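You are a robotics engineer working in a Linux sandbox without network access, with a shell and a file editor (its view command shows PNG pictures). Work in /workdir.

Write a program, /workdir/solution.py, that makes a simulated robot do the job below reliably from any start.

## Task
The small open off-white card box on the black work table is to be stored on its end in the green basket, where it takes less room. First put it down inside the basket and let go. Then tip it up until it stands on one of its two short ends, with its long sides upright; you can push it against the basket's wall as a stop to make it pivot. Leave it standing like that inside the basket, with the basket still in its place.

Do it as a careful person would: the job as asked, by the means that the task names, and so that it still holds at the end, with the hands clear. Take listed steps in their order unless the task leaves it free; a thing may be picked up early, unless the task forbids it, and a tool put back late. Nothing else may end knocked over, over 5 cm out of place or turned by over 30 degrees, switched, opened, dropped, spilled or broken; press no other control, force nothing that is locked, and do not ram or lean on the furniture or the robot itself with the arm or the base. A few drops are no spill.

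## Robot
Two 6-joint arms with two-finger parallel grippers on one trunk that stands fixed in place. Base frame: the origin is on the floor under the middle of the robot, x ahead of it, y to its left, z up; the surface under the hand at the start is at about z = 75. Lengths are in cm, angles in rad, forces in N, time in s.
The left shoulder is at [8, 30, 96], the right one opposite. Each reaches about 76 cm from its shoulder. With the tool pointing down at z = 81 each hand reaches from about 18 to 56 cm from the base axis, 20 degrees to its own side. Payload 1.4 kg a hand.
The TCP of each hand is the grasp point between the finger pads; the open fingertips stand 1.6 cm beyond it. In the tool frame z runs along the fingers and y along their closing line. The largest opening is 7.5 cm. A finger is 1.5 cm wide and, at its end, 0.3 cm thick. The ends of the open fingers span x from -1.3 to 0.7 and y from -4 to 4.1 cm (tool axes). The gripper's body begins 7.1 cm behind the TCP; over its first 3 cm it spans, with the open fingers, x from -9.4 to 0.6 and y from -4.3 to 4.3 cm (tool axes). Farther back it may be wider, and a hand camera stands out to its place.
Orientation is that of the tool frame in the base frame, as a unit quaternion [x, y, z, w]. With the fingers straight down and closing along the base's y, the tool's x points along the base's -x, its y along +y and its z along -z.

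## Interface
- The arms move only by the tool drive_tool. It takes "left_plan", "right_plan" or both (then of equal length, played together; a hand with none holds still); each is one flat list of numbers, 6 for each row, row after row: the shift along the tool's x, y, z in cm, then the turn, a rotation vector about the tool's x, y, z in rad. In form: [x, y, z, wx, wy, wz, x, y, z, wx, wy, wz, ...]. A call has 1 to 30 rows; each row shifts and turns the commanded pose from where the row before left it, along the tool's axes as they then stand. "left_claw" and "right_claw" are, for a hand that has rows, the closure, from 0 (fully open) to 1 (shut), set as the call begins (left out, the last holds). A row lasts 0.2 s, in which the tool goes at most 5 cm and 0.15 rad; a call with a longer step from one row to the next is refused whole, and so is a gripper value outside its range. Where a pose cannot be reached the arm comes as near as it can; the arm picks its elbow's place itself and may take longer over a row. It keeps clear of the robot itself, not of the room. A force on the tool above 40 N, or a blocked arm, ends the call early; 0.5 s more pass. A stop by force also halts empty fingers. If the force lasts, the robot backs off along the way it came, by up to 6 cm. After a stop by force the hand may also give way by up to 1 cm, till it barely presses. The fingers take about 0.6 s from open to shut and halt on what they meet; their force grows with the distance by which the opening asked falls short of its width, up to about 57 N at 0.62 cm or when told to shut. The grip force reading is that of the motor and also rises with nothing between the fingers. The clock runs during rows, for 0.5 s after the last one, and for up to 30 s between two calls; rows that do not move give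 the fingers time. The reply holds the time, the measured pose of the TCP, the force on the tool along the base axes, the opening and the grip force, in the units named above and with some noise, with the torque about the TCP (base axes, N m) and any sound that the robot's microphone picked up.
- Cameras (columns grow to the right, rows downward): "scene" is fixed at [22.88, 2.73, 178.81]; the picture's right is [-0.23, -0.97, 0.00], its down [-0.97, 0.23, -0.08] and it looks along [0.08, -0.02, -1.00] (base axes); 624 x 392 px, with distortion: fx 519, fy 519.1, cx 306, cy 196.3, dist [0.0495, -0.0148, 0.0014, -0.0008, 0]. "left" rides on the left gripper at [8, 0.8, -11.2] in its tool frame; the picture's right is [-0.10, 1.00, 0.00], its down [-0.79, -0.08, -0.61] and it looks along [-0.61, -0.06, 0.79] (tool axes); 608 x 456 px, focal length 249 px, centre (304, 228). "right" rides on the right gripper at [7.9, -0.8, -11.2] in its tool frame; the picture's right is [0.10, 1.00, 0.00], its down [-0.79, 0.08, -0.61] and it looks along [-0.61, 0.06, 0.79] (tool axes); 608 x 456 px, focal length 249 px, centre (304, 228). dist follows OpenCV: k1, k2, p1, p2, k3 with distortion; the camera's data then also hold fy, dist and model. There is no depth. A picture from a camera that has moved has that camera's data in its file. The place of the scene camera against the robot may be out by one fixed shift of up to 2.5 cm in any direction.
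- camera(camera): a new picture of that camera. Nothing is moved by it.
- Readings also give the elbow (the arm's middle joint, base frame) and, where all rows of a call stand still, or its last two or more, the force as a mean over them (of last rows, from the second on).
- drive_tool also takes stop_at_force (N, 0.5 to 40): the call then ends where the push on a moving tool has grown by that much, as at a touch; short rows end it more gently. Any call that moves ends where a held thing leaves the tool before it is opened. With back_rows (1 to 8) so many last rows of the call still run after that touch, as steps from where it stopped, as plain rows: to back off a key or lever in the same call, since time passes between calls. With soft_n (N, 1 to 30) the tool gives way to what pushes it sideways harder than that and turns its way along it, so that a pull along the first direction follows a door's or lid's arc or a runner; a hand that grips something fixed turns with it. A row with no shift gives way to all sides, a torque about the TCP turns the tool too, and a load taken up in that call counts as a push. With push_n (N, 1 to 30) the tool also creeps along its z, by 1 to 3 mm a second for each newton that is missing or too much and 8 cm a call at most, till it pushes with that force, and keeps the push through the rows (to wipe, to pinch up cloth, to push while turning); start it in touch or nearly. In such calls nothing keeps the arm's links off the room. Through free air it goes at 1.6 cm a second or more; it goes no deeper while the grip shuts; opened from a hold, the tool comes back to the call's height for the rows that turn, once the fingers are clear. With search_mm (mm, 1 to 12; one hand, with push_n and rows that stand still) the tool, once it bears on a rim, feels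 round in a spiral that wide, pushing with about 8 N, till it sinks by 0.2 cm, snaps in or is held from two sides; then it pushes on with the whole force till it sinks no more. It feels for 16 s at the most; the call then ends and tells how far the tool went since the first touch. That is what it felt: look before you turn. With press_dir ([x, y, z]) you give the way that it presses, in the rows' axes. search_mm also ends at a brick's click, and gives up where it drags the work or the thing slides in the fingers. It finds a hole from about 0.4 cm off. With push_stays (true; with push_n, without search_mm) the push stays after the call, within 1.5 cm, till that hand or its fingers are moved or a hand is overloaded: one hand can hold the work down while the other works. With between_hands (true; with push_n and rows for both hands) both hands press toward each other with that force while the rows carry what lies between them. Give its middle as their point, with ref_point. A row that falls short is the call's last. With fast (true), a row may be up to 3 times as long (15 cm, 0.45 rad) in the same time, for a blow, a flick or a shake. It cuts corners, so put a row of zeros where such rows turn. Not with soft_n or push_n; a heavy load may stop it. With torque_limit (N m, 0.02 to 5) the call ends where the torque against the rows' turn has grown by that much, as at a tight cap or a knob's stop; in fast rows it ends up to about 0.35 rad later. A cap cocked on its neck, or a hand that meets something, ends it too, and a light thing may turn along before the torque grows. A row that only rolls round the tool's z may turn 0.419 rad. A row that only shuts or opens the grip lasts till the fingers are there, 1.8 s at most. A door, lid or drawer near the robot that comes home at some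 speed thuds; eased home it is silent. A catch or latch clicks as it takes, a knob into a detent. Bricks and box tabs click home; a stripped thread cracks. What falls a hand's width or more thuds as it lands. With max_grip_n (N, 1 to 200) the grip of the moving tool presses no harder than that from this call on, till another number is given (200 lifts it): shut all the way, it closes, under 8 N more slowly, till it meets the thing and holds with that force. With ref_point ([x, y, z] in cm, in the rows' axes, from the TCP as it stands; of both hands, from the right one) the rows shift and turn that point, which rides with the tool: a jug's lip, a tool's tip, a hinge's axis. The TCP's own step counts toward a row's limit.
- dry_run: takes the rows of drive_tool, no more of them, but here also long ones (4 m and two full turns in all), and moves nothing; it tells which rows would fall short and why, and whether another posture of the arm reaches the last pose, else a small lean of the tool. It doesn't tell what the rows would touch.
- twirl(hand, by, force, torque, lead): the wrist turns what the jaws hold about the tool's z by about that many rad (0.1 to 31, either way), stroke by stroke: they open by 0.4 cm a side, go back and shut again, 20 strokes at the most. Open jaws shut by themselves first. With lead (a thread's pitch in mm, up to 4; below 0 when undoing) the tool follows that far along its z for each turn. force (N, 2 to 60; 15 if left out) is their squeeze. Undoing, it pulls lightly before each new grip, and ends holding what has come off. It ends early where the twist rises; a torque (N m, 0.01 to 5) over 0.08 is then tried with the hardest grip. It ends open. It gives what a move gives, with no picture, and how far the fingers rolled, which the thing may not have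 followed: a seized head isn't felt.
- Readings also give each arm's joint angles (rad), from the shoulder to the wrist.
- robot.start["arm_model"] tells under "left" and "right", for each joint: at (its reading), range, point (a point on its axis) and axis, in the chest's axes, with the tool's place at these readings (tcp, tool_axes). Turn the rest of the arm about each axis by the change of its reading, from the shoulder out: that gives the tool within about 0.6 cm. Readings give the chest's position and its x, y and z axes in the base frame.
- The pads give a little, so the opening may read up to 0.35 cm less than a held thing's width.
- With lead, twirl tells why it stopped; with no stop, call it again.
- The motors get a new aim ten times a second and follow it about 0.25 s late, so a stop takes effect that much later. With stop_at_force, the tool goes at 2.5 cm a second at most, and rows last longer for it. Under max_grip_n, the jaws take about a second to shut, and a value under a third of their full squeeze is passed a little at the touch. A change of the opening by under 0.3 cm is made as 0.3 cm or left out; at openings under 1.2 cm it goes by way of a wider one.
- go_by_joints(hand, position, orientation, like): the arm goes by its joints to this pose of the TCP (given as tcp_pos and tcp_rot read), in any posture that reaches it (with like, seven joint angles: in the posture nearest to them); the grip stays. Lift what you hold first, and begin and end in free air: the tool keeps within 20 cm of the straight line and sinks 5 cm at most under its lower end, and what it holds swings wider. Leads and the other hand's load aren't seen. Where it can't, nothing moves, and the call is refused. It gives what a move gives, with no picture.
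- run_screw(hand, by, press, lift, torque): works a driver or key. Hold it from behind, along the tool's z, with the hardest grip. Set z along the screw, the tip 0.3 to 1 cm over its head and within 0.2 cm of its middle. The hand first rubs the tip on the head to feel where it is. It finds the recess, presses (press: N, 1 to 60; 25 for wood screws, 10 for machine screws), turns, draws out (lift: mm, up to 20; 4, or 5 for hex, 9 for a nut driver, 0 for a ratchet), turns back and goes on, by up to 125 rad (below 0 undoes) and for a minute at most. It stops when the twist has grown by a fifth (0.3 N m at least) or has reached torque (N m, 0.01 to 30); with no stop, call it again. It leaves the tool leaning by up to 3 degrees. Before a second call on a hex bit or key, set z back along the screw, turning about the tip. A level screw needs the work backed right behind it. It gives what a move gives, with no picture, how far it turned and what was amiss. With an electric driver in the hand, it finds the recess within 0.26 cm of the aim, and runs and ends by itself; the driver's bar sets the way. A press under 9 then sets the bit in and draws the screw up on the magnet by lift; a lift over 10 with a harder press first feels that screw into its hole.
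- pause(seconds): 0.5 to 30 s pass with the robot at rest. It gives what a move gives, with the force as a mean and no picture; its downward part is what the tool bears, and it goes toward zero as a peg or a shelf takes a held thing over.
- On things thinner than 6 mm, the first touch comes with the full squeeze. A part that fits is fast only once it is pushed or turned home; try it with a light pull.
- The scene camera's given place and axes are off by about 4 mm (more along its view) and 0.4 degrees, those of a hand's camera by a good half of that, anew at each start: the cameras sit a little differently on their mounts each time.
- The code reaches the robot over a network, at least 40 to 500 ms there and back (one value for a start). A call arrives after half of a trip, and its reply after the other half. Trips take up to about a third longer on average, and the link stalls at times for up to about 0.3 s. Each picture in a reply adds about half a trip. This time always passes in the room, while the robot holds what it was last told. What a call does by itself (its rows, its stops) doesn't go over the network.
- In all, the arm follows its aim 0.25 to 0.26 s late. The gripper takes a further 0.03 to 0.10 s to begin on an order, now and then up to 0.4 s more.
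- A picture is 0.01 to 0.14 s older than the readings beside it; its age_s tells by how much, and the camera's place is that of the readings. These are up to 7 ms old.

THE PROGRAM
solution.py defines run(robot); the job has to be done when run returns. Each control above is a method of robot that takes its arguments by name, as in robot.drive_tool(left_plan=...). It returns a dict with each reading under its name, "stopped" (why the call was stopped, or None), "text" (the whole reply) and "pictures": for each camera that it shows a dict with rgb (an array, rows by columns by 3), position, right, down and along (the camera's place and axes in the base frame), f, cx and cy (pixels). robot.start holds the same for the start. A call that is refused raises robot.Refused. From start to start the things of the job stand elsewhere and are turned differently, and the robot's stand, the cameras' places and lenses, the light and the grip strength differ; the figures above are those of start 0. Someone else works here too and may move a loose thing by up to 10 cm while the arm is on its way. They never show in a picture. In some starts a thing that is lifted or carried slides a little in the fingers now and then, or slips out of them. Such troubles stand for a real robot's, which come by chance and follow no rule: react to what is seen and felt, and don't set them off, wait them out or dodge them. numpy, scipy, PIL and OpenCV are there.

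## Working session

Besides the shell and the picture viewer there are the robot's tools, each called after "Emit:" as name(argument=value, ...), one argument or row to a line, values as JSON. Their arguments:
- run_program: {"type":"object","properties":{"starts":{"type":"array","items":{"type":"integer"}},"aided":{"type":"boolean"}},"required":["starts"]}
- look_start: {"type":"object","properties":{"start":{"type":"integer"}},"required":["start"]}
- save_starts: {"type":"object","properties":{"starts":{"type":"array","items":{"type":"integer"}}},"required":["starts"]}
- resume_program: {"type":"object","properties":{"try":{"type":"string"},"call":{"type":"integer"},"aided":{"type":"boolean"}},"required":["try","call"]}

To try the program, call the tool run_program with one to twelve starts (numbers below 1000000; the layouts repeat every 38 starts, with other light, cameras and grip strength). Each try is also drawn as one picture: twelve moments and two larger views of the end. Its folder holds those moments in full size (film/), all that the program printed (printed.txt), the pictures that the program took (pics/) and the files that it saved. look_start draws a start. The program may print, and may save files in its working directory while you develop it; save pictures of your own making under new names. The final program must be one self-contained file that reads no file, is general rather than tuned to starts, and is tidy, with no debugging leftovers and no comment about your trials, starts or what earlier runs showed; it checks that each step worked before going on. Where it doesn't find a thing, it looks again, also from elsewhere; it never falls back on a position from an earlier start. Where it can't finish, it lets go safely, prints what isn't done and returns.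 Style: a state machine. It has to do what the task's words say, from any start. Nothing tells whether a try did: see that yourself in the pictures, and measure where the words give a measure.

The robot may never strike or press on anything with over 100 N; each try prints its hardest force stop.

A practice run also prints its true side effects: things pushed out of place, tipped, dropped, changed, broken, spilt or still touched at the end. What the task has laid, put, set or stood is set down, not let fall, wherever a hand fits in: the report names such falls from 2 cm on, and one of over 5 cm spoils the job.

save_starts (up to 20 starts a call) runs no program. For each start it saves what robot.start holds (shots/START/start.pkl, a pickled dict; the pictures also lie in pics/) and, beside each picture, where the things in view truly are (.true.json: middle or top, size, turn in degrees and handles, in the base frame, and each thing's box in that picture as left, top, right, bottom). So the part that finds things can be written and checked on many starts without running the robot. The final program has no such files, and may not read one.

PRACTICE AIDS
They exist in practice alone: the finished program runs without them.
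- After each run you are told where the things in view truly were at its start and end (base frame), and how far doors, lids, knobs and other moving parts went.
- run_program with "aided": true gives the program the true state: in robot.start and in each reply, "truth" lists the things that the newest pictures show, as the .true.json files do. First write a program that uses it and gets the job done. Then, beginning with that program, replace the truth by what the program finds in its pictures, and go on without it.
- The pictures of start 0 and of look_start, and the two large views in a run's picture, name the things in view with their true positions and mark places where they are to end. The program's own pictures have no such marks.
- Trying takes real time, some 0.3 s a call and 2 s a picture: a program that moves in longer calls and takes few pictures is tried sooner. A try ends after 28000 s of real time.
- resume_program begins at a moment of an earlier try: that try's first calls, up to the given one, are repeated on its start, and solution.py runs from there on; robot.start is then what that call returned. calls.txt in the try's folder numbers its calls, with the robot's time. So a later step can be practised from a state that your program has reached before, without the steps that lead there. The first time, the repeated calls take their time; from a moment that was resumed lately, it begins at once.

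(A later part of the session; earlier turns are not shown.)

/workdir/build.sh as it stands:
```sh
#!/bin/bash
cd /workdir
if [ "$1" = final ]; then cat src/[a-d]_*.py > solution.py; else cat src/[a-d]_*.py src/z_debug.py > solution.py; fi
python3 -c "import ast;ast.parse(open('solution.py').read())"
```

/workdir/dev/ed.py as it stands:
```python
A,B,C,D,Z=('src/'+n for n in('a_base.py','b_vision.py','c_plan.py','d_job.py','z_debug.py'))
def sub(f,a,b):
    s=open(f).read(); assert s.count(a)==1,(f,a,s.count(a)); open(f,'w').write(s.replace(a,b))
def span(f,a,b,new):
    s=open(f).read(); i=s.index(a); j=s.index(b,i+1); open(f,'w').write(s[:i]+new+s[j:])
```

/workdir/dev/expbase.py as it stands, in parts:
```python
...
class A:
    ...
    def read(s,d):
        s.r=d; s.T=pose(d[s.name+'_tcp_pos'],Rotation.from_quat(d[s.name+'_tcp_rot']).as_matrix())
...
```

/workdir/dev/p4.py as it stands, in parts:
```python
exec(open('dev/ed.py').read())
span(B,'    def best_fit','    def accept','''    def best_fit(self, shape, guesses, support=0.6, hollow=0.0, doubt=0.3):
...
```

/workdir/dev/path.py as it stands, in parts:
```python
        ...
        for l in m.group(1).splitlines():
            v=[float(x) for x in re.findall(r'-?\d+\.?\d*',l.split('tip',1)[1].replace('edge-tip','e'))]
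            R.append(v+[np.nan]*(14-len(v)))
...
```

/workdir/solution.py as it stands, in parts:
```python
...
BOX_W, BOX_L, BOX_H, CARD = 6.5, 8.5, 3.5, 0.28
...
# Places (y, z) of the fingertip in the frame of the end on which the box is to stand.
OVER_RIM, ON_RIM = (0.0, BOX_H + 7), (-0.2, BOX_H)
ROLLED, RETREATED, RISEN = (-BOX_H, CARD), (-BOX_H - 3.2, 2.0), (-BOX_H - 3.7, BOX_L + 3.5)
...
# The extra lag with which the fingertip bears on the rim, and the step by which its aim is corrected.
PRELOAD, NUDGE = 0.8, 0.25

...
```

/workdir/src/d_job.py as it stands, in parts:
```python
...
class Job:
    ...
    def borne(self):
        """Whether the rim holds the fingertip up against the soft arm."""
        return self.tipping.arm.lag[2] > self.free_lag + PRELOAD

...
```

```bash
cd /workdir; sed -n '/aim_at_rim/,$p' runs/033_start213/trace.txt | grep -E " tip |aim_at|fit lying" | awk '!/^    r (6|7|10|3[0-9]) tip/' | cut -c5-112 | sed 's/edge-tip/e/;s/  */ /g' | head -62
cat > dev/e0.py <<'EOF'
import re,glob,sys,numpy as np
rows=[]
for d in sorted(glob.glob('runs/*_start*')):
    if int(d[5:8])<19: continue
    try: t=re.sub(r'\[\d+\] (roll_over|withdraw).*\n','',open(d+'/trace.txt').read()).replace('press_rim','tip_up')
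    except: continue
    for n,m in enumerate(re.finditer(r'tip_up box.*?\n((?:    [lr] \d+ tip.*\n)+)(.*\n.*\n.*\n.*\n)',t)):
        R=[]
        for l in m.group(1).splitlines():
            v=[float(x) for x in re.findall(r'-?\d+\.?\d*',l.split('tip',1)[1].replace('edge-tip','e'))]
            R.append(v+[np.nan]*(14-len(v)))
        R=np.array(R); ok='fit standing (' in m.group(2) and 'lying (' not in m.group(2)
        free=np.clip(max(R[0,5],R[1,5]),.2,1.1); borne=R[:,5]>free+0.8; i=np.argmax(borne) if borne.any() else len(R)-1
        rows.append((R[2,1],R[i,2],ok,d[5:8],d[14:],n,R[:,7].max()))
rows.sort()
print(' '.join(f"{r[0]:.2f}{'' if r[2] else '[NO %s/%s z%.1f t%.0f]'%(r[3],r[4],r[1],r[6])}" for r in rows if r[3]!='026' or r[5]==0))
EOF
python3 dev/e0.py
```

```text
 aim_at_rim box (41.6 -22.6 75.4 y20) bk (39.7 -19.1 75.0 y21)
fit lying (41.4 -22.6 75.4 y20) sup 1.00 seen 1.00 dbt 0.02 hol 0.78 miss 0.11 err [0.29 1.12 0.23]
r 3 tip [-0.01 -0.28 4.2 ] lag [-0.21 0.02 0.31] F2 t0 e 0.56 x0.5 y18 bk [0. 0.] y19
r 1 tip [-0.05 -0.3 3.93] lag [-0.25 -0.06 0.34] F1 t0 e 0.58 x0.5 y18 bk [0. 0.] y19
r 2 tip [-0.07 -0.27 3.83] lag [-0.27 -0.04 0.84] F5 t0 e 0.58 x0.4 y18 bk [0. 0.] y19
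r 2 tip [-0.22 -0.16 3.74] lag [-0.4 0.05 1.36] F8 t0 e 0.61 x0.4 y18 bk [-0.19 0.07] y19
r 2 tip [-0.26 -0.28 3.71] lag [-0.44 0.4 1.33] F8 t0 e 0.76 x0.3 y18 bk [-0.19 0.07] y19
r 2 tip [-0.29 -0.59 3.67] lag [-0.46 0.58 1.3 ] F9 t4 e 0.73 x0.3 y18 bk [-0.19 0.07] y19
r 2 tip [-0.32 -1.4 3.57] lag [-0.49 0.29 1.2 ] F5 t21 e 0.57 x0.2 y18 bk [-0.19 0.07] y19
r 2 tip [-0.04 -1.88 2.77] lag [-0.23 0.32 0.39] F1 t19 e 2.19 x0.3 y19 bk [-0.07 0.98] y19
r 2 tip [ 0.02 -2.13 2.21] lag [-0.18 0.27 0.43] F2 t0 e 3.62 x0.4 y19 bk [-0.07 0.98] y19
r 2 tip [-0.08 -2.36 1.67] lag [-0.27 0.24 0.49] F2 t0 e 3.85 x0.4 y19 bk [-0.07 0.98] y19
r 2 tip [-0.06 -2.54 1.01] lag [-0.25 0.26 0.43] F2 t0 e 4.03 x0.4 y19 bk [-0.07 0.98] y19
r 2 tip [ 0. -2.73 0.47] lag [-0.19 0.28 0.49] F2 t0 e 4.21 x0.4 y19 bk [-0.07 0.98] y19
r 2 tip [-0. -2.77 0.42] lag [-0.19 0.44 1.04] F8 t0 e 4.25 x0.4 y19 bk [-0.07 0.98] y19
r 2 tip [-0.04 -2.85 0.39] lag [-0.23 0.56 1.61] F13 t0 e 4.37 x0.3 y19 bk [-0.11 0.89] y19
r 2 tip [-0.38 -3.45 0.44] lag [-0.55 0.47 1.66] F11 t0 e 4.34 x-0.0 y19 bk [-0.4 0.36] y19
r 2 tip [-0.62 -4.05 0.42] lag [-0.77 0.38 1.65] F8 t0 e 4.31 x-0.3 y19 bk [-0.73 -0.27] y20
fit lying (42.5 -22.1 75.4 y21) sup 1.00 seen 0.40 dbt 0.04 hol 0.92 miss 0.09 err [0.29 1.1 0.27]
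fit lying (43.3 -22.8 75.4 y19) sup 1.00 seen 1.00 dbt 0.14 hol 1.00 miss 0.53 err [ 0.05 0.02 -1.11]
fit lying (42.3 -22.4 75.4 y21) sup 1.00 seen 1.00 dbt 0.02 hol 0.79 miss 0.11 err [0.34 0.77 0.25]
 aim_at_rim box (42.3 -22.4 75.4 y-159) bk (40.2 -18.7 75.0 y21)
fit lying (42.2 -22.4 75.4 y21) sup 1.00 seen 0.98 dbt 0.02 hol 0.75 miss 0.10 err [0.31 1.35 0.22]
r 3 tip [-0.16 -0.01 4.58] lag [-0.31 -0.06 0.33] F2 t0 e 0.29 x0.5 y19 bk [0. 0.] y20
r 1 tip [-0.02 -0. 4.25] lag [-0.32 -0.1 0.3 ] F2 t0 e 0.28 x0.5 y19 bk [0. 0.] y20
r 2 tip [-0.07 0. 3.87] lag [-0.36 -0.09 0.52] F4 t0 e 0.28 x0.5 y19 bk [0. 0.] y20
r 2 tip [-0.16 0.1 3.81] lag [-0.45 -0.01 1.06] F6 t0 e 0.31 x0.4 y19 bk [-0.09 0.04] y20
r 2 tip [-0.6 0.28 3.74] lag [-0.86 0.15 1.6 ] F8 t0 e 0.31 x-0.0 y19 bk [-0.43 0.27] y19
r 2 tip [-0.63 0.13 3.74] lag [-0.88 0.48 1.61] F8 t0 e 0.46 x-0.0 y19 bk [-0.52 0.31] y19
r 2 tip [-0.66 -0.27 3.72] lag [-0.9 0.57 1.59] F8 t7 e 0.49 x-0.1 y19 bk [-0.52 0.31] y19
r 2 tip [-0.73 -1.22 3.49] lag [-0.97 0.15 1.36] F4 t29 e 0.32 x-0.2 y19 bk [-0.55 0.53] y19
r 2 tip [-0.13 -1.72 2.56] lag [-0.41 0.17 0.42] F3 t0 e 3.72 x0.2 y20 bk [-0.26 1.28] y20
r 2 tip [ 0.03 -1.91 1.93] lag [-0.26 0.17 0.38] F2 t0 e 3.92 x0.2 y20 bk [-0.26 1.28] y20
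r 2 tip [ 0. -2.18 1.3 ] lag [-0.29 0.1 0.35] F2 t0 e 4.19 x0.2 y20 bk [-0.26 1.28] y20
r 2 tip [ 0.05 -2.35 0.66] lag [-0.24 0.13 0.31] F3 t0 e 4.36 x0.2 y20 bk [-0.26 1.28] y20
r 2 tip [ 0.06 -2.4 0.46] lag [-0.24 0.28 0.71] F4 t0 e 4.40 x0.2 y20 bk [-0.26 1.28] y20
r 2 tip [ 0.07 -2.45 0.39] lag [-0.22 0.41 1.25] F9 t0 e 4.45 x0.2 y20 bk [-0.26 1.28] y20
r 2 tip [ 0.04 -2.53 0.41] lag [-0.24 0.82 1.27] F8 t0 e 4.44 x0.1 y20 bk [-0.26 1.28] y20
r 2 tip [-0.16 -3.1 0.43] lag [-0.42 0.76 1.29] F8 t0 e 4.45 x-0.1 y20 bk [-0.47 0.72] y20
r 2 tip [-0.42 -3.58 0.42] lag [-0.67 0.77 1.29] F8 t0 e 4.41 x-0.4 y20 bk [-0.78 0.19] y20
fit lying (43.3 -22.2 75.4 y22) sup 1.00 seen 0.40 dbt 0.04 hol 0.96 miss 0.09 err [0.37 1.31 0.27]
fit lying (44.2 -22.9 75.4 y20) sup 1.00 seen 1.00 dbt 0.15 hol 1.00 miss 0.53 err [ 0.05 0.02 -1.13]
fit lying (43.2 -22.5 75.4 y22) sup 1.00 seen 1.00 dbt 0.03 hol 0.81 miss 0.10 err [0.38 0.84 0.29]
 aim_at_rim box (43.2 -22.5 75.4 y-158) bk (40.9 -18.5 75.0 y22)
fit lying (43.1 -22.5 75.4 y22) sup 1.00 seen 0.98 dbt 0.02 hol 0.76 miss 0.11 err [0.48 1.21 0.24]
r 3 tip [-0.01 0.27 4.23] lag [-0.3 -0.27 0.19] F1 t0 e 0.01 x0.5 y20 bk [0. 0.] y20
r 1 tip [-0.01 0.25 3.97] lag [-0.29 -0.31 0.23] F2 t0 e 0.03 x0.5 y20 bk [0. 0.] y20
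r 2 tip [-0.04 0.31 3.84] lag [-0.32 -0.25 0.7 ] F5 t0 e -0.03 x0.5 y20 bk [0. 0.] y20
r 2 tip [-0.41 0.42 3.8 ] lag [-0.67 -0.16 1.27] F8 t0 e 0.10 x0.1 y20 bk [-0.37 0.15] y20
r 2 tip [-0.43 0.21 3.78] lag [-0.68 0.11 1.25] F6 t0 e 0.31 x0.1 y20 bk [-0.37 0.15] y20
r 2 tip [-0.46 -0.08 3.77] lag [-0.7 0.31 1.24] F7 t4 e 0.30 x0.0 y20 bk [-0.37 0.15] y20
r 2 tip [-0.49 -0.79 3.69] lag [-0.73 0.1 1.16] F6 t17 e 0.25 x0.0 y20 bk [-0.37 0.15] y20
r 2 tip [-0.48 -1.43 3.49] lag [-0.73 -0.02 0.96] F3 t32 e 0.23 x0.1 y20 bk [-0.3 0.34] y20
r 2 tip [-0.02 -1.63 2.27] lag [-0.3 -0.02 0.33] F3 t63 e 0.22 x0.3 y21 bk [-0.05 1.21] y20
r 2 tip [-0.04 -1.79 1.61] lag [-0.32 0.02 0.27] F2 t90 e -0.03 x0.2 y22 bk [-0.05 1.21] y20
r 2 tip [-0.08 -2.06 0.99] lag [-0.36 -0.04 0.25] F2 t90 e 0.23 x0.2 y22 bk [-0.05 1.21] y20
r 2 tip [-0.01 -2.18 0.69] lag [-0.29 0.03 0.55] F4 t90 e 0.36 x0.2 y22 bk [-0.05 1.21] y20
r 2 tip [-0.01 -2.24 0.6 ] lag [-0.29 0.15 1.06] F8 t90 e 0.41 x0.2 y22 bk [-0.05 1.21] y20
r 2 tip [-0.05 -2.32 0.6 ] lag [-0.31 0.55 1.07] F6 t92 e 0.54 x0.2 y22 bk [-0.05 1.21] y20
r 2 tip [-0.08 -2.44 0.57] lag [-0.34 0.9 1.04] F6 t95 e 0.56 x0.1 y22 bk [-0.05 1.21] y20
r 2 tip [-0.19 -2.8 0.58] lag [-0.44 1.04 1.05] F6 t95 e 0.51 x0.1 y22 bk [-0.16 0.93] y20
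r 2 tip [-0.37 -3.44 0.58] lag [-0.61 0.9 1.06] F5 t95 e 0.51 x-0.2 y22 bk [-0.33 0.24] y20
-1.00[NO 026/61 z-0.2 t0] -0.97[NO 026/46 z3.1 t9] -0.89[NO 026/53 z3.7 t35] -0.86[NO 026/52 z0.1 t0] -0.85 -0.85 -0.44 -0.43 -0.43 -0.42 -0.39 -0.36 -0.36 -0.35[NO 029/183 z3.5 tnan] -0.34 -0.32 -0.31 -0.30 -0.29 -0.27 -0.27[NO 033/213 z3.7 t21] -0.25 -0.23 -0.23 -0.22[NO 030/73 z2.2 t0] -0.22 -0.21 -0.20 -0.16 -0.16 -0.14 -0.14 -0.14 -0.12 -0.08 0.00[NO 033/213 z3.7 t29] 0.01 0.03 0.04 0.04 0.04 0.04 0.07 0.07 0.08 0.08 0.08 0.08 0.08 0.09 0.09 0.10 0.10 0.10 0.12 0.12 0.12 0.12 0.12 0.12 0.14 0.14 0.14 0.15 0.15 0.15 0.15 0.16 0.17 0.17 0.17 0.18 0.18 0.18 0.18 0.19 0.19 0.19 0.20 0.20 0.21 0.21 0.21 0.22[NO 024/136 z2.4 t66] 0.22 0.22 0.23[NO 023/136 z3.1 tnan] 0.25 0.30 0.31 0.31 0.33
```

```bash
cd /workdir; cat > /tmp/e6.py <<'EOF'
exec(open('dev/ed.py').read())
sub(C,"OVER_RIM, ON_RIM = (0.0, BOX_H + 7), (-0.2, BOX_H)","OVER_RIM, ON_RIM = (0.0, BOX_H + 7), (0.05, BOX_H)")
sub(D,"PRELOAD, NUDGE = 0.8, 0.25","PRELOAD, NUDGE = 0.8, 0.3")
EOF
python3 /tmp/e6.py; ./build.sh final; grep -c DEBUG solution.py; md5sum solution.py; cp solution.py dev/final_v2.py
```

```text
0
552092b2f9eb11ccf307eebe9e6b22c6  solution.py
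```

Emit:
run_program(
  starts=[217,218,219,220,221,222,223,224,225,226,227,228],
)

```text
start 217: the program ran to its end; ended at 112 s after 59 calls; force stops 0; side effects: none; picture: runs/034_start217/film.png
truly, at the start (base frame, cm): small white box middle [41.4, 10.9, 76.7], turned 26.0 degrees; green basket top [40.6, -20.6, 75.4], turned -165.0 degrees; green basket middle [40.6, -20.6, 78.0], turned -165.0 degrees; cord lock button middle [55.9, -27.1, 75.4], slid to -0.0 (shut 0.0, open 0.4); finished cord lock middle [56.4, -27.6, 75.4], turned -134.0 degrees; cord lock button middle [57.3, -31.3, 75.4], slid to -0.0 (shut 0.0, open 0.4); finished cord lock middle [57.8, -30.8, 75.4], turned -51.0 degrees; finished cord lock middle [59.6, -28.4, 75.4], turned 119.0 degrees; bench scale tare button middle [58.4, -13.5, 76.9], slid to -0.0 (shut 0.0, open 0.2); cord lock button middle [60.2, -28.1, 75.4], slid to -0.0 (shut 0.0, open 0.4); finished cord lock middle [60.8, -31.9, 75.4], turned 81.0 degrees; cord lock button middle [61.5, -32.0, 75.4], slid to -0.0 (shut 0.0, open 0.4); cord lock button middle [62.8, -29.4, 75.4], slid to -0.0 (shut 0.0, open 0.4); finished cord lock middle [63.5, -29.4, 75.4], turned -86.0 degrees; spring stock bag middle [62.2, -39.5, 76.1]; finished cord lock middle [64.6, -32.1, 75.4], turned 70.0 degrees
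truly, at the end (base frame, cm): small white box middle [41.4, -17.8, 79.6], turned 17.0 degrees; green basket top [41.4, -19.8, 75.4], turned -165.0 degrees; green basket middle [41.4, -19.8, 78.0], turned -165.0 degrees; cord lock button middle [57.3, -31.3, 75.4], slid to -0.0 (shut 0.0, open 0.4)
truly, parts that move: cord lock button slides from 0 (shut) to 4 (open) mm: -0 at the start, -0 to -0 on the way, -0 at the end; bench scale tare button slides from 0 (shut) to 2 (open) mm: -0 at the start, -0 to -0 on the way, -0 at the end
Done: the box stands on its end in the basket.

start 218: the program ran to its end; ended at 118 s after 60 calls; force stops 0; side effects: none; picture: runs/034_start218/film.png
truly, at the start (base frame, cm): small white box middle [43.1, 17.2, 76.7], turned 61.0 degrees; green basket top [31.3, -6.9, 75.4], turned -161.0 degrees; green basket middle [31.3, -6.9, 78.0], turned -161.0 degrees; bench scale tare button middle [53.4, -18.5, 76.9], slid to -0.0 (shut 0.0, open 0.2); lid middle [59.0, 7.0, 80.9], turned -180.0 degrees; cord lock button middle [50.9, -32.1, 75.4], slid to -0.0 (shut 0.0, open 0.4); finished cord lock middle [51.4, -32.6, 75.4], turned -134.0 degrees; lidded box middle [59.0, 7.0, 78.0], turned -180.0 degrees; bench scale middle [62.0, -13.0, 75.9], turned -90.0 degrees
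truly, at the end (base frame, cm): small white box middle [31.3, -4.6, 79.6], turned -159.0 degrees; green basket top [31.6, -6.7, 75.4], turned -162.0 degrees; green basket middle [31.6, -6.7, 78.0], turned -162.0 degrees; cord lock button middle [52.3, -36.2, 75.4], slid to -0.0 (shut 0.0, open 0.4); cord lock button middle [50.9, -32.1, 75.4], slid to -0.0 (shut 0.0, open 0.4); finished cord lock middle [51.4, -32.6, 75.4], turned -134.0 degrees; finished cord lock middle [52.8, -35.8, 75.4], turned -51.0 degrees; spring stock bag middle [57.2, -44.5, 76.1]; shell stock bag middle [56.9, -55.1, 76.6]; finished cord lock middle [55.9, -36.8, 75.4], turned 81.0 degrees; finished cord lock middle [54.6, -33.4, 75.4], turned 119.0 degrees; cord lock button middle [56.5, -36.9, 75.4], slid to -0.0 (shut 0.0, open 0.4); cord lock button middle [55.2, -33.1, 75.4], slid to -0.0 (shut 0.0, open 0.4)
truly, parts that move: bench scale tare button slides from 0 (shut) to 2 (open) mm: -0 at the start, -0 to -0 on the way, -0 at the end; cord lock button slides from 0 (shut) to 4 (open) mm: -0 at the start, -0 to -0 on the way, -0 at the end; work lamp switch slides from 0 (shut) to 2 (open) mm: -0 at the start, -0 to -0 on the way, -0 at the end
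Done: the box stands on its end in the basket.

start 219: the program ran to its end; ended at 100 s after 55 calls; force stops 0; side effects: none; picture: runs/034_start219/film.png
truly, at the start (base frame, cm): small white box middle [48.4, 9.6, 76.7], turned -98.0 degrees; green basket top [39.9, -11.8, 75.4], turned 97.0 degrees; green basket middle [39.9, -11.8, 78.0], turned 97.0 degrees; bench scale tare button middle [58.4, -18.5, 76.9], slid to -0.0 (shut 0.0, open 0.2); cord lock button middle [55.9, -32.1, 75.4], slid to -0.0 (shut 0.0, open 0.4); finished cord lock middle [56.4, -32.6, 75.4], turned -134.0 degrees; cord lock button middle [57.3, -36.3, 75.4], slid to -0.0 (shut 0.0, open 0.4); finished cord lock middle [57.8, -35.8, 75.4], turned -51.0 degrees
truly, at the end (base frame, cm): small white box middle [39.7, -11.4, 79.6], turned -86.0 degrees; green basket top [39.6, -11.4, 75.4], turned 97.0 degrees; green basket middle [39.6, -11.4, 78.0], turned 97.0 degrees; cord lock button middle [57.3, -36.3, 75.4], slid to -0.0 (shut 0.0, open 0.4); cord lock button middle [55.9, -32.1, 75.4], slid to -0.0 (shut 0.0, open 0.4); finished cord lock middle [56.4, -32.6, 75.4], turned -134.0 degrees; finished cord lock middle [57.8, -35.8, 75.4], turned -51.0 degrees
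truly, parts that move: bench scale tare button slides from 0 (shut) to 2 (open) mm: -0 at the start, -0 to -0 on the way, -0 at the end; cord lock button slides from 0 (shut) to 4 (open) mm: -0 at the start, -0 to -0 on the way, -0 at the end
Done: the box stands on its end in the basket.

start 220: the program ran to its end; ended at 93 s after 53 calls; force stops 0; side effects: none; picture: runs/034_start220/film.png
truly, at the start (base frame, cm): small white box middle [32.5, 6.1, 76.7], turned 11.0 degrees; green basket top [32.2, -22.1, 75.4], turned -174.0 degrees; green basket middle [32.2, -22.1, 78.0], turned -174.0 degrees; cord lock button middle [50.9, -32.1, 75.4], slid to -0.0 (shut 0.0, open 0.4); finished cord lock middle [51.4, -32.6, 75.4], turned -134.0 degrees; bench scale tare button middle [53.4, -18.5, 76.9], slid to -0.0 (shut 0.0, open 0.2); finished cord lock middle [52.8, -35.8, 75.4], turned -51.0 degrees; finished cord lock middle [54.6, -33.4, 75.4], turned 119.0 degrees; cord lock button middle [55.2, -33.1, 75.4], slid to -0.0 (shut 0.0, open 0.4); lid middle [59.0, 7.0, 80.9], turned -180.0 degrees; finished cord lock middle [55.8, -36.9, 75.4], turned 81.0 degrees; lidded box middle [59.0, 7.0, 78.0], turned -180.0 degrees; finished cord lock middle [58.5, -34.4, 75.4], turned -86.0 degrees; parts scoop middle [59.8, -26.2, 77.1], turned 180.0 degrees; finished cord lock middle [59.6, -37.1, 75.4], turned 70.0 degrees; spring stock bag middle [57.2, -44.5, 76.1]
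truly, at the end (base frame, cm): small white box middle [32.3, -20.1, 79.6], turned 8.0 degrees; green basket top [32.4, -22.3, 75.4], turned -174.0 degrees; green basket middle [32.4, -22.3, 78.0], turned -174.0 degrees; cord lock button middle [52.3, -36.3, 75.4], slid to -0.0 (shut 0.0, open 0.4); cord lock button middle [50.9, -32.1, 75.4], slid to -0.0 (shut 0.0, open 0.4); finished cord lock middle [51.4, -32.6, 75.4], turned -134.0 degrees; finished cord lock middle [52.8, -35.8, 75.4], turned -51.0 degrees; spring stock bag middle [57.2, -44.5, 76.1]; finished cord lock middle [54.6, -33.4, 75.4], turned 119.0 degrees; finished cord lock middle [55.8, -36.9, 75.4], turned 81.0 degrees; shell stock bag middle [56.9, -55.2, 76.6]; cord lock button middle [55.2, -33.1, 75.4], slid to -0.0 (shut 0.0, open 0.4); cord lock button middle [57.8, -34.4, 75.4], slid to -0.0 (shut 0.0, open 0.4); finished cord lock middle [58.5, -34.4, 75.4], turned -86.0 degrees; finished cord lock middle [59.6, -37.1, 75.4], turned 70.0 degrees
truly, parts that move: cord lock button slides from 0 (shut) to 4 (open) mm: -0 at the start, -0 to -0 on the way, -0 at the end; bench scale tare button slides from 0 (shut) to 2 (open) mm: -0 at the start, -0 to -0 on the way, -0 at the end
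Done: the box stands on its end in the basket.

start 221: the program ran to its end; ended at 106 s after 63 calls; force stops 0; side effects: none; picture: runs/034_start221/film.png
truly, at the start (base frame, cm): small white box middle [32.2, 16.9, 76.7], turned 133.0 degrees; green basket top [37.6, -15.0, 75.4], turned -127.0 degrees; green basket middle [37.6, -15.0, 78.0], turned -127.0 degrees; bench scale tare button middle [58.4, -13.5, 76.9], slid to -0.0 (shut 0.0, open 0.2); cord lock button middle [55.9, -27.1, 75.4], slid to -0.0 (shut 0.0, open 0.4); finished cord lock middle [56.4, -27.6, 75.4], turned -134.0 degrees; cord lock button middle [57.3, -31.2, 75.4], slid to -0.0 (shut 0.0, open 0.4); finished cord lock middle [57.8, -30.8, 75.4], turned -51.0 degrees; finished cord lock middle [59.6, -28.4, 75.4], turned 119.0 degrees; cord lock button middle [60.2, -28.1, 75.4], slid to -0.0 (shut 0.0, open 0.4); finished cord lock middle [60.9, -31.8, 75.4], turned 81.0 degrees; parts scoop middle [64.8, -21.2, 77.1], turned -180.0 degrees; cord lock button middle [61.5, -31.9, 75.4], slid to -0.0 (shut 0.0, open 0.4); cord lock button middle [62.8, -29.4, 75.4], slid to -0.0 (shut 0.0, open 0.4); finished cord lock middle [63.5, -29.4, 75.4], turned -86.0 degrees
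truly, at the end (base frame, cm): small white box middle [39.5, -15.8, 79.6], turned -128.0 degrees; green basket top [37.7, -14.5, 75.4], turned -127.0 degrees; green basket middle [37.7, -14.5, 78.0], turned -127.0 degrees
truly, parts that move: bench scale tare button slides from 0 (shut) to 2 (open) mm: -0 at the start, -0 to -0 on the way, -0 at the end; cord lock button slides from 0 (shut) to 4 (open) mm: -0 at the start, -0 to -0 on the way, -0 at the end
pinch: the box is not where it was
Done: the box stands on its end in the basket.

start 222: the program ran to its end; ended at 108 s after 59 calls; force stops 0; side effects: none; picture: runs/034_start222/film.png
truly, at the start (base frame, cm): small white box middle [29.1, 37.8, 76.7], turned 111.0 degrees; green basket top [39.1, 10.4, 75.4], turned 76.0 degrees; green basket middle [39.1, 10.4, 78.0], turned 76.0 degrees; lid middle [40.3, 50.2, 80.9], turned -135.0 degrees; lidded box middle [40.3, 50.2, 78.0], turned -135.0 degrees; bench scale tare button middle [54.4, 28.2, 76.9], slid to -0.0 (shut 0.0, open 0.2); bench scale middle [56.6, 38.2, 75.9], turned -45.0 degrees
truly, at the end (base frame, cm): small white box middle [37.8, 11.1, 79.6], turned 72.0 degrees; green basket middle [39.5, 10.4, 78.0], turned 76.0 degrees; lid middle [40.3, 50.2, 80.9], turned -135.0 degrees; lidded box middle [40.3, 50.2, 78.0], turned -135.0 degrees; work lamp middle [57.9, 59.5, 97.8], turned 45.0 degrees; bench scale middle [56.6, 38.2, 75.9], turned -45.0 degrees; bench scale tare button middle [54.4, 28.2, 76.9], slid to -0.0 (shut 0.0, open 0.2)
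truly, parts that move: bench scale tare button slides from 0 (shut) to 2 (open) mm: -0 at the start, -0 to -0 on the way, -0 at the end; cord lock button slides from 0 (shut) to 4 (open) mm: -0 at the start, -0 to -0 on the way, -0 at the end; work lamp switch slides from 0 (shut) to 2 (open) mm: -0 at the start, -0 to -0 on the way, -0 at the end
Done: the box stands on its end in the basket.

start 223: the program ran to its end; ended at 105 s after 65 calls; force stops 0; side effects: none; picture: runs/034_start223/film.png
truly, at the start (base frame, cm): small white box middle [34.9, 20.1, 76.7], turned 16.0 degrees; green basket top [37.1, -10.6, 75.4], turned 17.0 degrees; green basket middle [37.1, -10.6, 78.0], turned 17.0 degrees; bench scale tare button middle [53.4, -13.5, 76.9], slid to -0.0 (shut 0.0, open 0.2); lid middle [59.0, 12.0, 80.9], turned -180.0 degrees; cord lock button middle [52.3, -31.2, 75.4], slid to -0.0 (shut 0.0, open 0.4); finished cord lock middle [54.6, -28.4, 75.4], turned 119.0 degrees; finished cord lock middle [52.8, -30.8, 75.4], turned -51.0 degrees; cord lock button middle [55.2, -28.1, 75.4], slid to -0.0 (shut 0.0, open 0.4); parts scoop middle [59.8, -21.2, 77.1], turned -180.0 degrees; lidded box middle [59.0, 12.0, 78.0], turned -180.0 degrees; bench scale middle [62.0, -8.0, 75.9], turned -90.0 degrees; finished cord lock middle [55.9, -31.8, 75.4], turned 81.0 degrees; cord lock button middle [57.8, -29.4, 75.4], slid to -0.0 (shut 0.0, open 0.4); cord lock button middle [56.5, -31.9, 75.4], slid to -0.0 (shut 0.0, open 0.4); finished cord lock middle [58.5, -29.4, 75.4], turned -86.0 degrees
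truly, at the end (base frame, cm): small white box middle [38.7, -12.0, 79.6], turned 14.0 degrees; green basket top [38.0, -10.4, 75.4], turned 17.0 degrees; green basket middle [38.0, -10.4, 78.0], turned 17.0 degrees; cord lock button middle [52.3, -31.2, 75.4], slid to -0.0 (shut 0.0, open 0.4); shell stock bag middle [56.9, -50.1, 76.6]; finished cord lock middle [52.8, -30.8, 75.4], turned -51.0 degrees; cord lock button middle [50.9, -27.1, 75.4], slid to -0.0 (shut 0.0, open 0.4); finished cord lock middle [51.4, -27.6, 75.4], turned -134.0 degrees; spring stock bag middle [57.2, -39.5, 76.1]; scorched reject shell middle [51.5, -67.0, 75.4], turned 125.0 degrees; finished cord lock middle [55.9, -31.8, 75.4], turned 81.0 degrees; finished cord lock middle [54.6, -28.4, 75.4], turned 119.0 degrees; cord lock button middle [56.5, -31.9, 75.4], slid to -0.0 (shut 0.0, open 0.4); cord lock button middle [55.2, -28.1, 75.4], slid to -0.0 (shut 0.0, open 0.4)
truly, parts that move: bench scale tare button slides from 0 (shut) to 2 (open) mm: -0 at the start, -0 to -0 on the way, -0 at the end; cord lock button slides from 0 (shut) to 4 (open) mm: -0 at the start, -0 to -0 on the way, -0 at the end
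Done: the box stands on its end in the basket.

start 224: the program ran to its end; ended at 123 s after 63 calls; force stops 0; side effects: none; picture: runs/034_start224/film.png
truly, at the start (base frame, cm): small white box middle [54.4, 25.4, 76.7], turned 61.0 degrees; green basket top [42.5, -9.0, 75.4], turned -160.0 degrees; green basket middle [42.5, -9.0, 78.0], turned -160.0 degrees; cord lock button middle [60.9, -22.1, 75.4], slid to -0.0 (shut 0.0, open 0.4); finished cord lock middle [61.4, -22.6, 75.4], turned -134.0 degrees; bench scale tare button middle [63.4, -8.5, 76.9], slid to -0.0 (shut 0.0, open 0.2); cord lock button middle [62.3, -26.2, 75.4], slid to -0.0 (shut 0.0, open 0.4); finished cord lock middle [62.8, -25.8, 75.4], turned -51.0 degrees; finished cord lock middle [64.6, -23.4, 75.4], turned 119.0 degrees; cord lock button middle [65.2, -23.1, 75.4], slid to -0.0 (shut 0.0, open 0.4); finished cord lock middle [65.9, -26.8, 75.4], turned 81.0 degrees
truly, at the end (base frame, cm): small white box middle [43.5, -10.2, 79.6], turned 18.0 degrees; green basket top [42.8, -8.7, 75.4], turned -160.0 degrees; green basket middle [42.8, -8.7, 78.0], turned -160.0 degrees
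truly, parts that move: cord lock button slides from 0 (shut) to 4 (open) mm: -0 at the start, -0 to -0 on the way, -0 at the end; bench scale tare button slides from 0 (shut) to 2 (open) mm: -0 at the start, -0 to -0 on the way, -0 at the end; work lamp switch slides from 0 (shut) to 2 (open) mm: -0 at the start, -0 to -0 on the way, -0 at the end
Done: the box stands on its end in the basket.

start 225: the program ran to its end; ended at 105 s after 62 calls; force stops 0; side effects: none; picture: runs/034_start225/film.png
truly, at the start (base frame, cm): small white box middle [47.2, 21.3, 76.7], turned 141.0 degrees; green basket top [32.5, -3.8, 75.4], turned -172.0 degrees; green basket middle [32.5, -3.8, 78.0], turned -172.0 degrees; lid middle [64.0, 12.0, 80.9], turned -180.0 degrees; lidded box middle [64.0, 12.0, 78.0], turned -180.0 degrees; bench scale tare button middle [58.4, -13.5, 76.9], slid to -0.0 (shut 0.0, open 0.2); cord lock button middle [55.9, -27.1, 75.4], slid to -0.0 (shut 0.0, open 0.4); finished cord lock middle [56.4, -27.6, 75.4], turned -134.0 degrees
truly, at the end (base frame, cm): small white box middle [32.8, -1.9, 79.6], turned -170.0 degrees; green basket top [32.8, -3.9, 75.4], turned -171.0 degrees; green basket middle [32.8, -3.9, 78.0], turned -171.0 degrees; cord lock button middle [57.3, -31.3, 75.4], slid to -0.0 (shut 0.0, open 0.4)
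truly, parts that move: bench scale tare button slides from 0 (shut) to 2 (open) mm: -0 at the start, -0 to -0 on the way, -0 at the end; cord lock button slides from 0 (shut) to 4 (open) mm: -0 at the start, -0 to -0 on the way, -0 at the end
Done: the box stands on its end in the basket.

start 226: the program ran to its end; ended at 115 s after 65 calls; force stops 0; side effects: none; picture: runs/034_start226/film.png
truly, at the start (base frame, cm): small white box middle [41.1, 14.2, 76.7], turned 154.0 degrees; green basket top [43.5, -11.6, 75.4], turned -163.0 degrees; green basket middle [43.5, -11.6, 78.0], turned -163.0 degrees; finished cord lock middle [61.4, -22.6, 75.4], turned -134.0 degrees; bench scale tare button middle [63.4, -8.5, 76.9], slid to -0.0 (shut 0.0, open 0.2); finished cord lock middle [62.8, -25.8, 75.4], turned -51.0 degrees; lid middle [69.0, 17.0, 80.9], turned -180.0 degrees; finished cord lock middle [64.6, -23.4, 75.4], turned 119.0 degrees
truly, at the end (base frame, cm): small white box middle [44.1, -11.3, 79.6], turned -164.0 degrees; green basket top [43.7, -11.2, 75.4], turned -163.0 degrees; green basket middle [43.7, -11.2, 78.0], turned -163.0 degrees
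truly, parts that move: bench scale tare button slides from 0 (shut) to 2 (open) mm: -0 at the start, -0 to -0 on the way, -0 at the end; cord lock button slides from 0 (shut) to 4 (open) mm: -0 at the start, -0 to -0 on the way, -0 at the end
Done: the box stands on its end in the basket.

start 227: the program ran to its end; ended at 123 s after 63 calls; force stops 0; side effects: none; picture: runs/034_start227/film.png
truly, at the start (base frame, cm): small white box middle [35.2, 10.3, 76.7], turned 59.0 degrees; green basket top [37.2, -17.3, 75.4], turned 177.0 degrees; green basket middle [37.2, -17.3, 78.0], turned 177.0 degrees; cord lock button middle [55.9, -27.1, 75.4], slid to -0.0 (shut 0.0, open 0.4); finished cord lock middle [56.4, -27.6, 75.4], turned -134.0 degrees; cord lock button middle [57.3, -31.3, 75.4], slid to -0.0 (shut 0.0, open 0.4); bench scale tare button middle [58.4, -13.5, 76.9], slid to -0.0 (shut 0.0, open 0.2); finished cord lock middle [57.8, -30.8, 75.4], turned -51.0 degrees; finished cord lock middle [59.6, -28.4, 75.4], turned 119.0 degrees; cord lock button middle [60.2, -28.1, 75.4], slid to -0.0 (shut 0.0, open 0.4); finished cord lock middle [60.8, -31.9, 75.4], turned 81.0 degrees; cord lock button middle [61.5, -32.0, 75.4], slid to -0.0 (shut 0.0, open 0.4); cord lock button middle [62.8, -29.4, 75.4], slid to -0.0 (shut 0.0, open 0.4); finished cord lock middle [63.5, -29.4, 75.4], turned -86.0 degrees; parts scoop middle [64.8, -21.2, 77.1], turned 180.0 degrees; spring stock bag middle [62.2, -39.5, 76.1]
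truly, at the end (base frame, cm): small white box middle [37.7, -15.2, 79.6], turned 2.0 degrees; green basket top [37.7, -17.1, 75.4], turned 178.0 degrees; green basket middle [37.7, -17.1, 78.0], turned 178.0 degrees; cord lock button middle [57.3, -31.3, 75.4], slid to -0.0 (shut 0.0, open 0.4)
truly, parts that move: cord lock button slides from 0 (shut) to 4 (open) mm: -0 at the start, -0 to -0 on the way, -0 at the end; bench scale tare button slides from 0 (shut) to 2 (open) mm: -0 at the start, -0 to -0 on the way, -0 at the end
Done: the box stands on its end in the basket.

start 228: the program ran to its end; ended at 119 s after 62 calls; force stops 0; side effects: none; picture: runs/034_start228/film.png
truly, at the start (base frame, cm): small white box middle [33.5, -1.9, 76.7], turned 22.0 degrees; green basket top [39.4, -26.3, 75.4], turned 168.0 degrees; green basket middle [39.4, -26.3, 78.0], turned 168.0 degrees; cord lock button middle [55.9, -32.1, 75.4], slid to -0.0 (shut 0.0, open 0.4); finished cord lock middle [56.4, -32.6, 75.4], turned -134.0 degrees; cord lock button middle [57.3, -36.2, 75.4], slid to -0.0 (shut 0.0, open 0.4); finished cord lock middle [57.8, -35.8, 75.4], turned -51.0 degrees; finished cord lock middle [59.6, -33.4, 75.4], turned 119.0 degrees; cord lock button middle [60.2, -33.1, 75.4], slid to -0.0 (shut 0.0, open 0.4); finished cord lock middle [60.9, -36.8, 75.4], turned 81.0 degrees; lid middle [64.0, 7.0, 80.9], turned -180.0 degrees; bench scale tare button middle [58.4, -18.5, 76.9], slid to -0.0 (shut 0.0, open 0.2); cord lock button middle [61.5, -36.9, 75.4], slid to -0.0 (shut 0.0, open 0.4); cord lock button middle [62.8, -34.4, 75.4], slid to -0.0 (shut 0.0, open 0.4); spring stock bag middle [62.2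, -44.5, 76.1]; lidded box middle [64.0, 7.0, 78.0], turned -180.0 degrees
truly, at the end (base frame, cm): small white box middle [40.8, -24.4, 79.6], turned -9.0 degrees; green basket top [40.2, -26.2, 75.4], turned 168.0 degrees; green basket middle [40.2, -26.2, 78.0], turned 168.0 degrees; cord lock button middle [57.3, -36.2, 75.4], slid to -0.0 (shut 0.0, open 0.4); cord lock button middle [55.9, -32.1, 75.4], slid to -0.0 (shut 0.0, open 0.4); finished cord lock middle [56.4, -32.6, 75.4], turned -134.0 degrees; finished cord lock middle [57.8, -35.8, 75.4], turned -51.0 degrees
truly, parts that move: cord lock button slides from 0 (shut) to 4 (open) mm: -0 at the start, -0 to -0 on the way, -0 at the end; bench scale tare button slides from 0 (shut) to 2 (open) mm: -0 at the start, -0 to -0 on the way, -0 at the end
Done: the box stands on its end in the basket.
```

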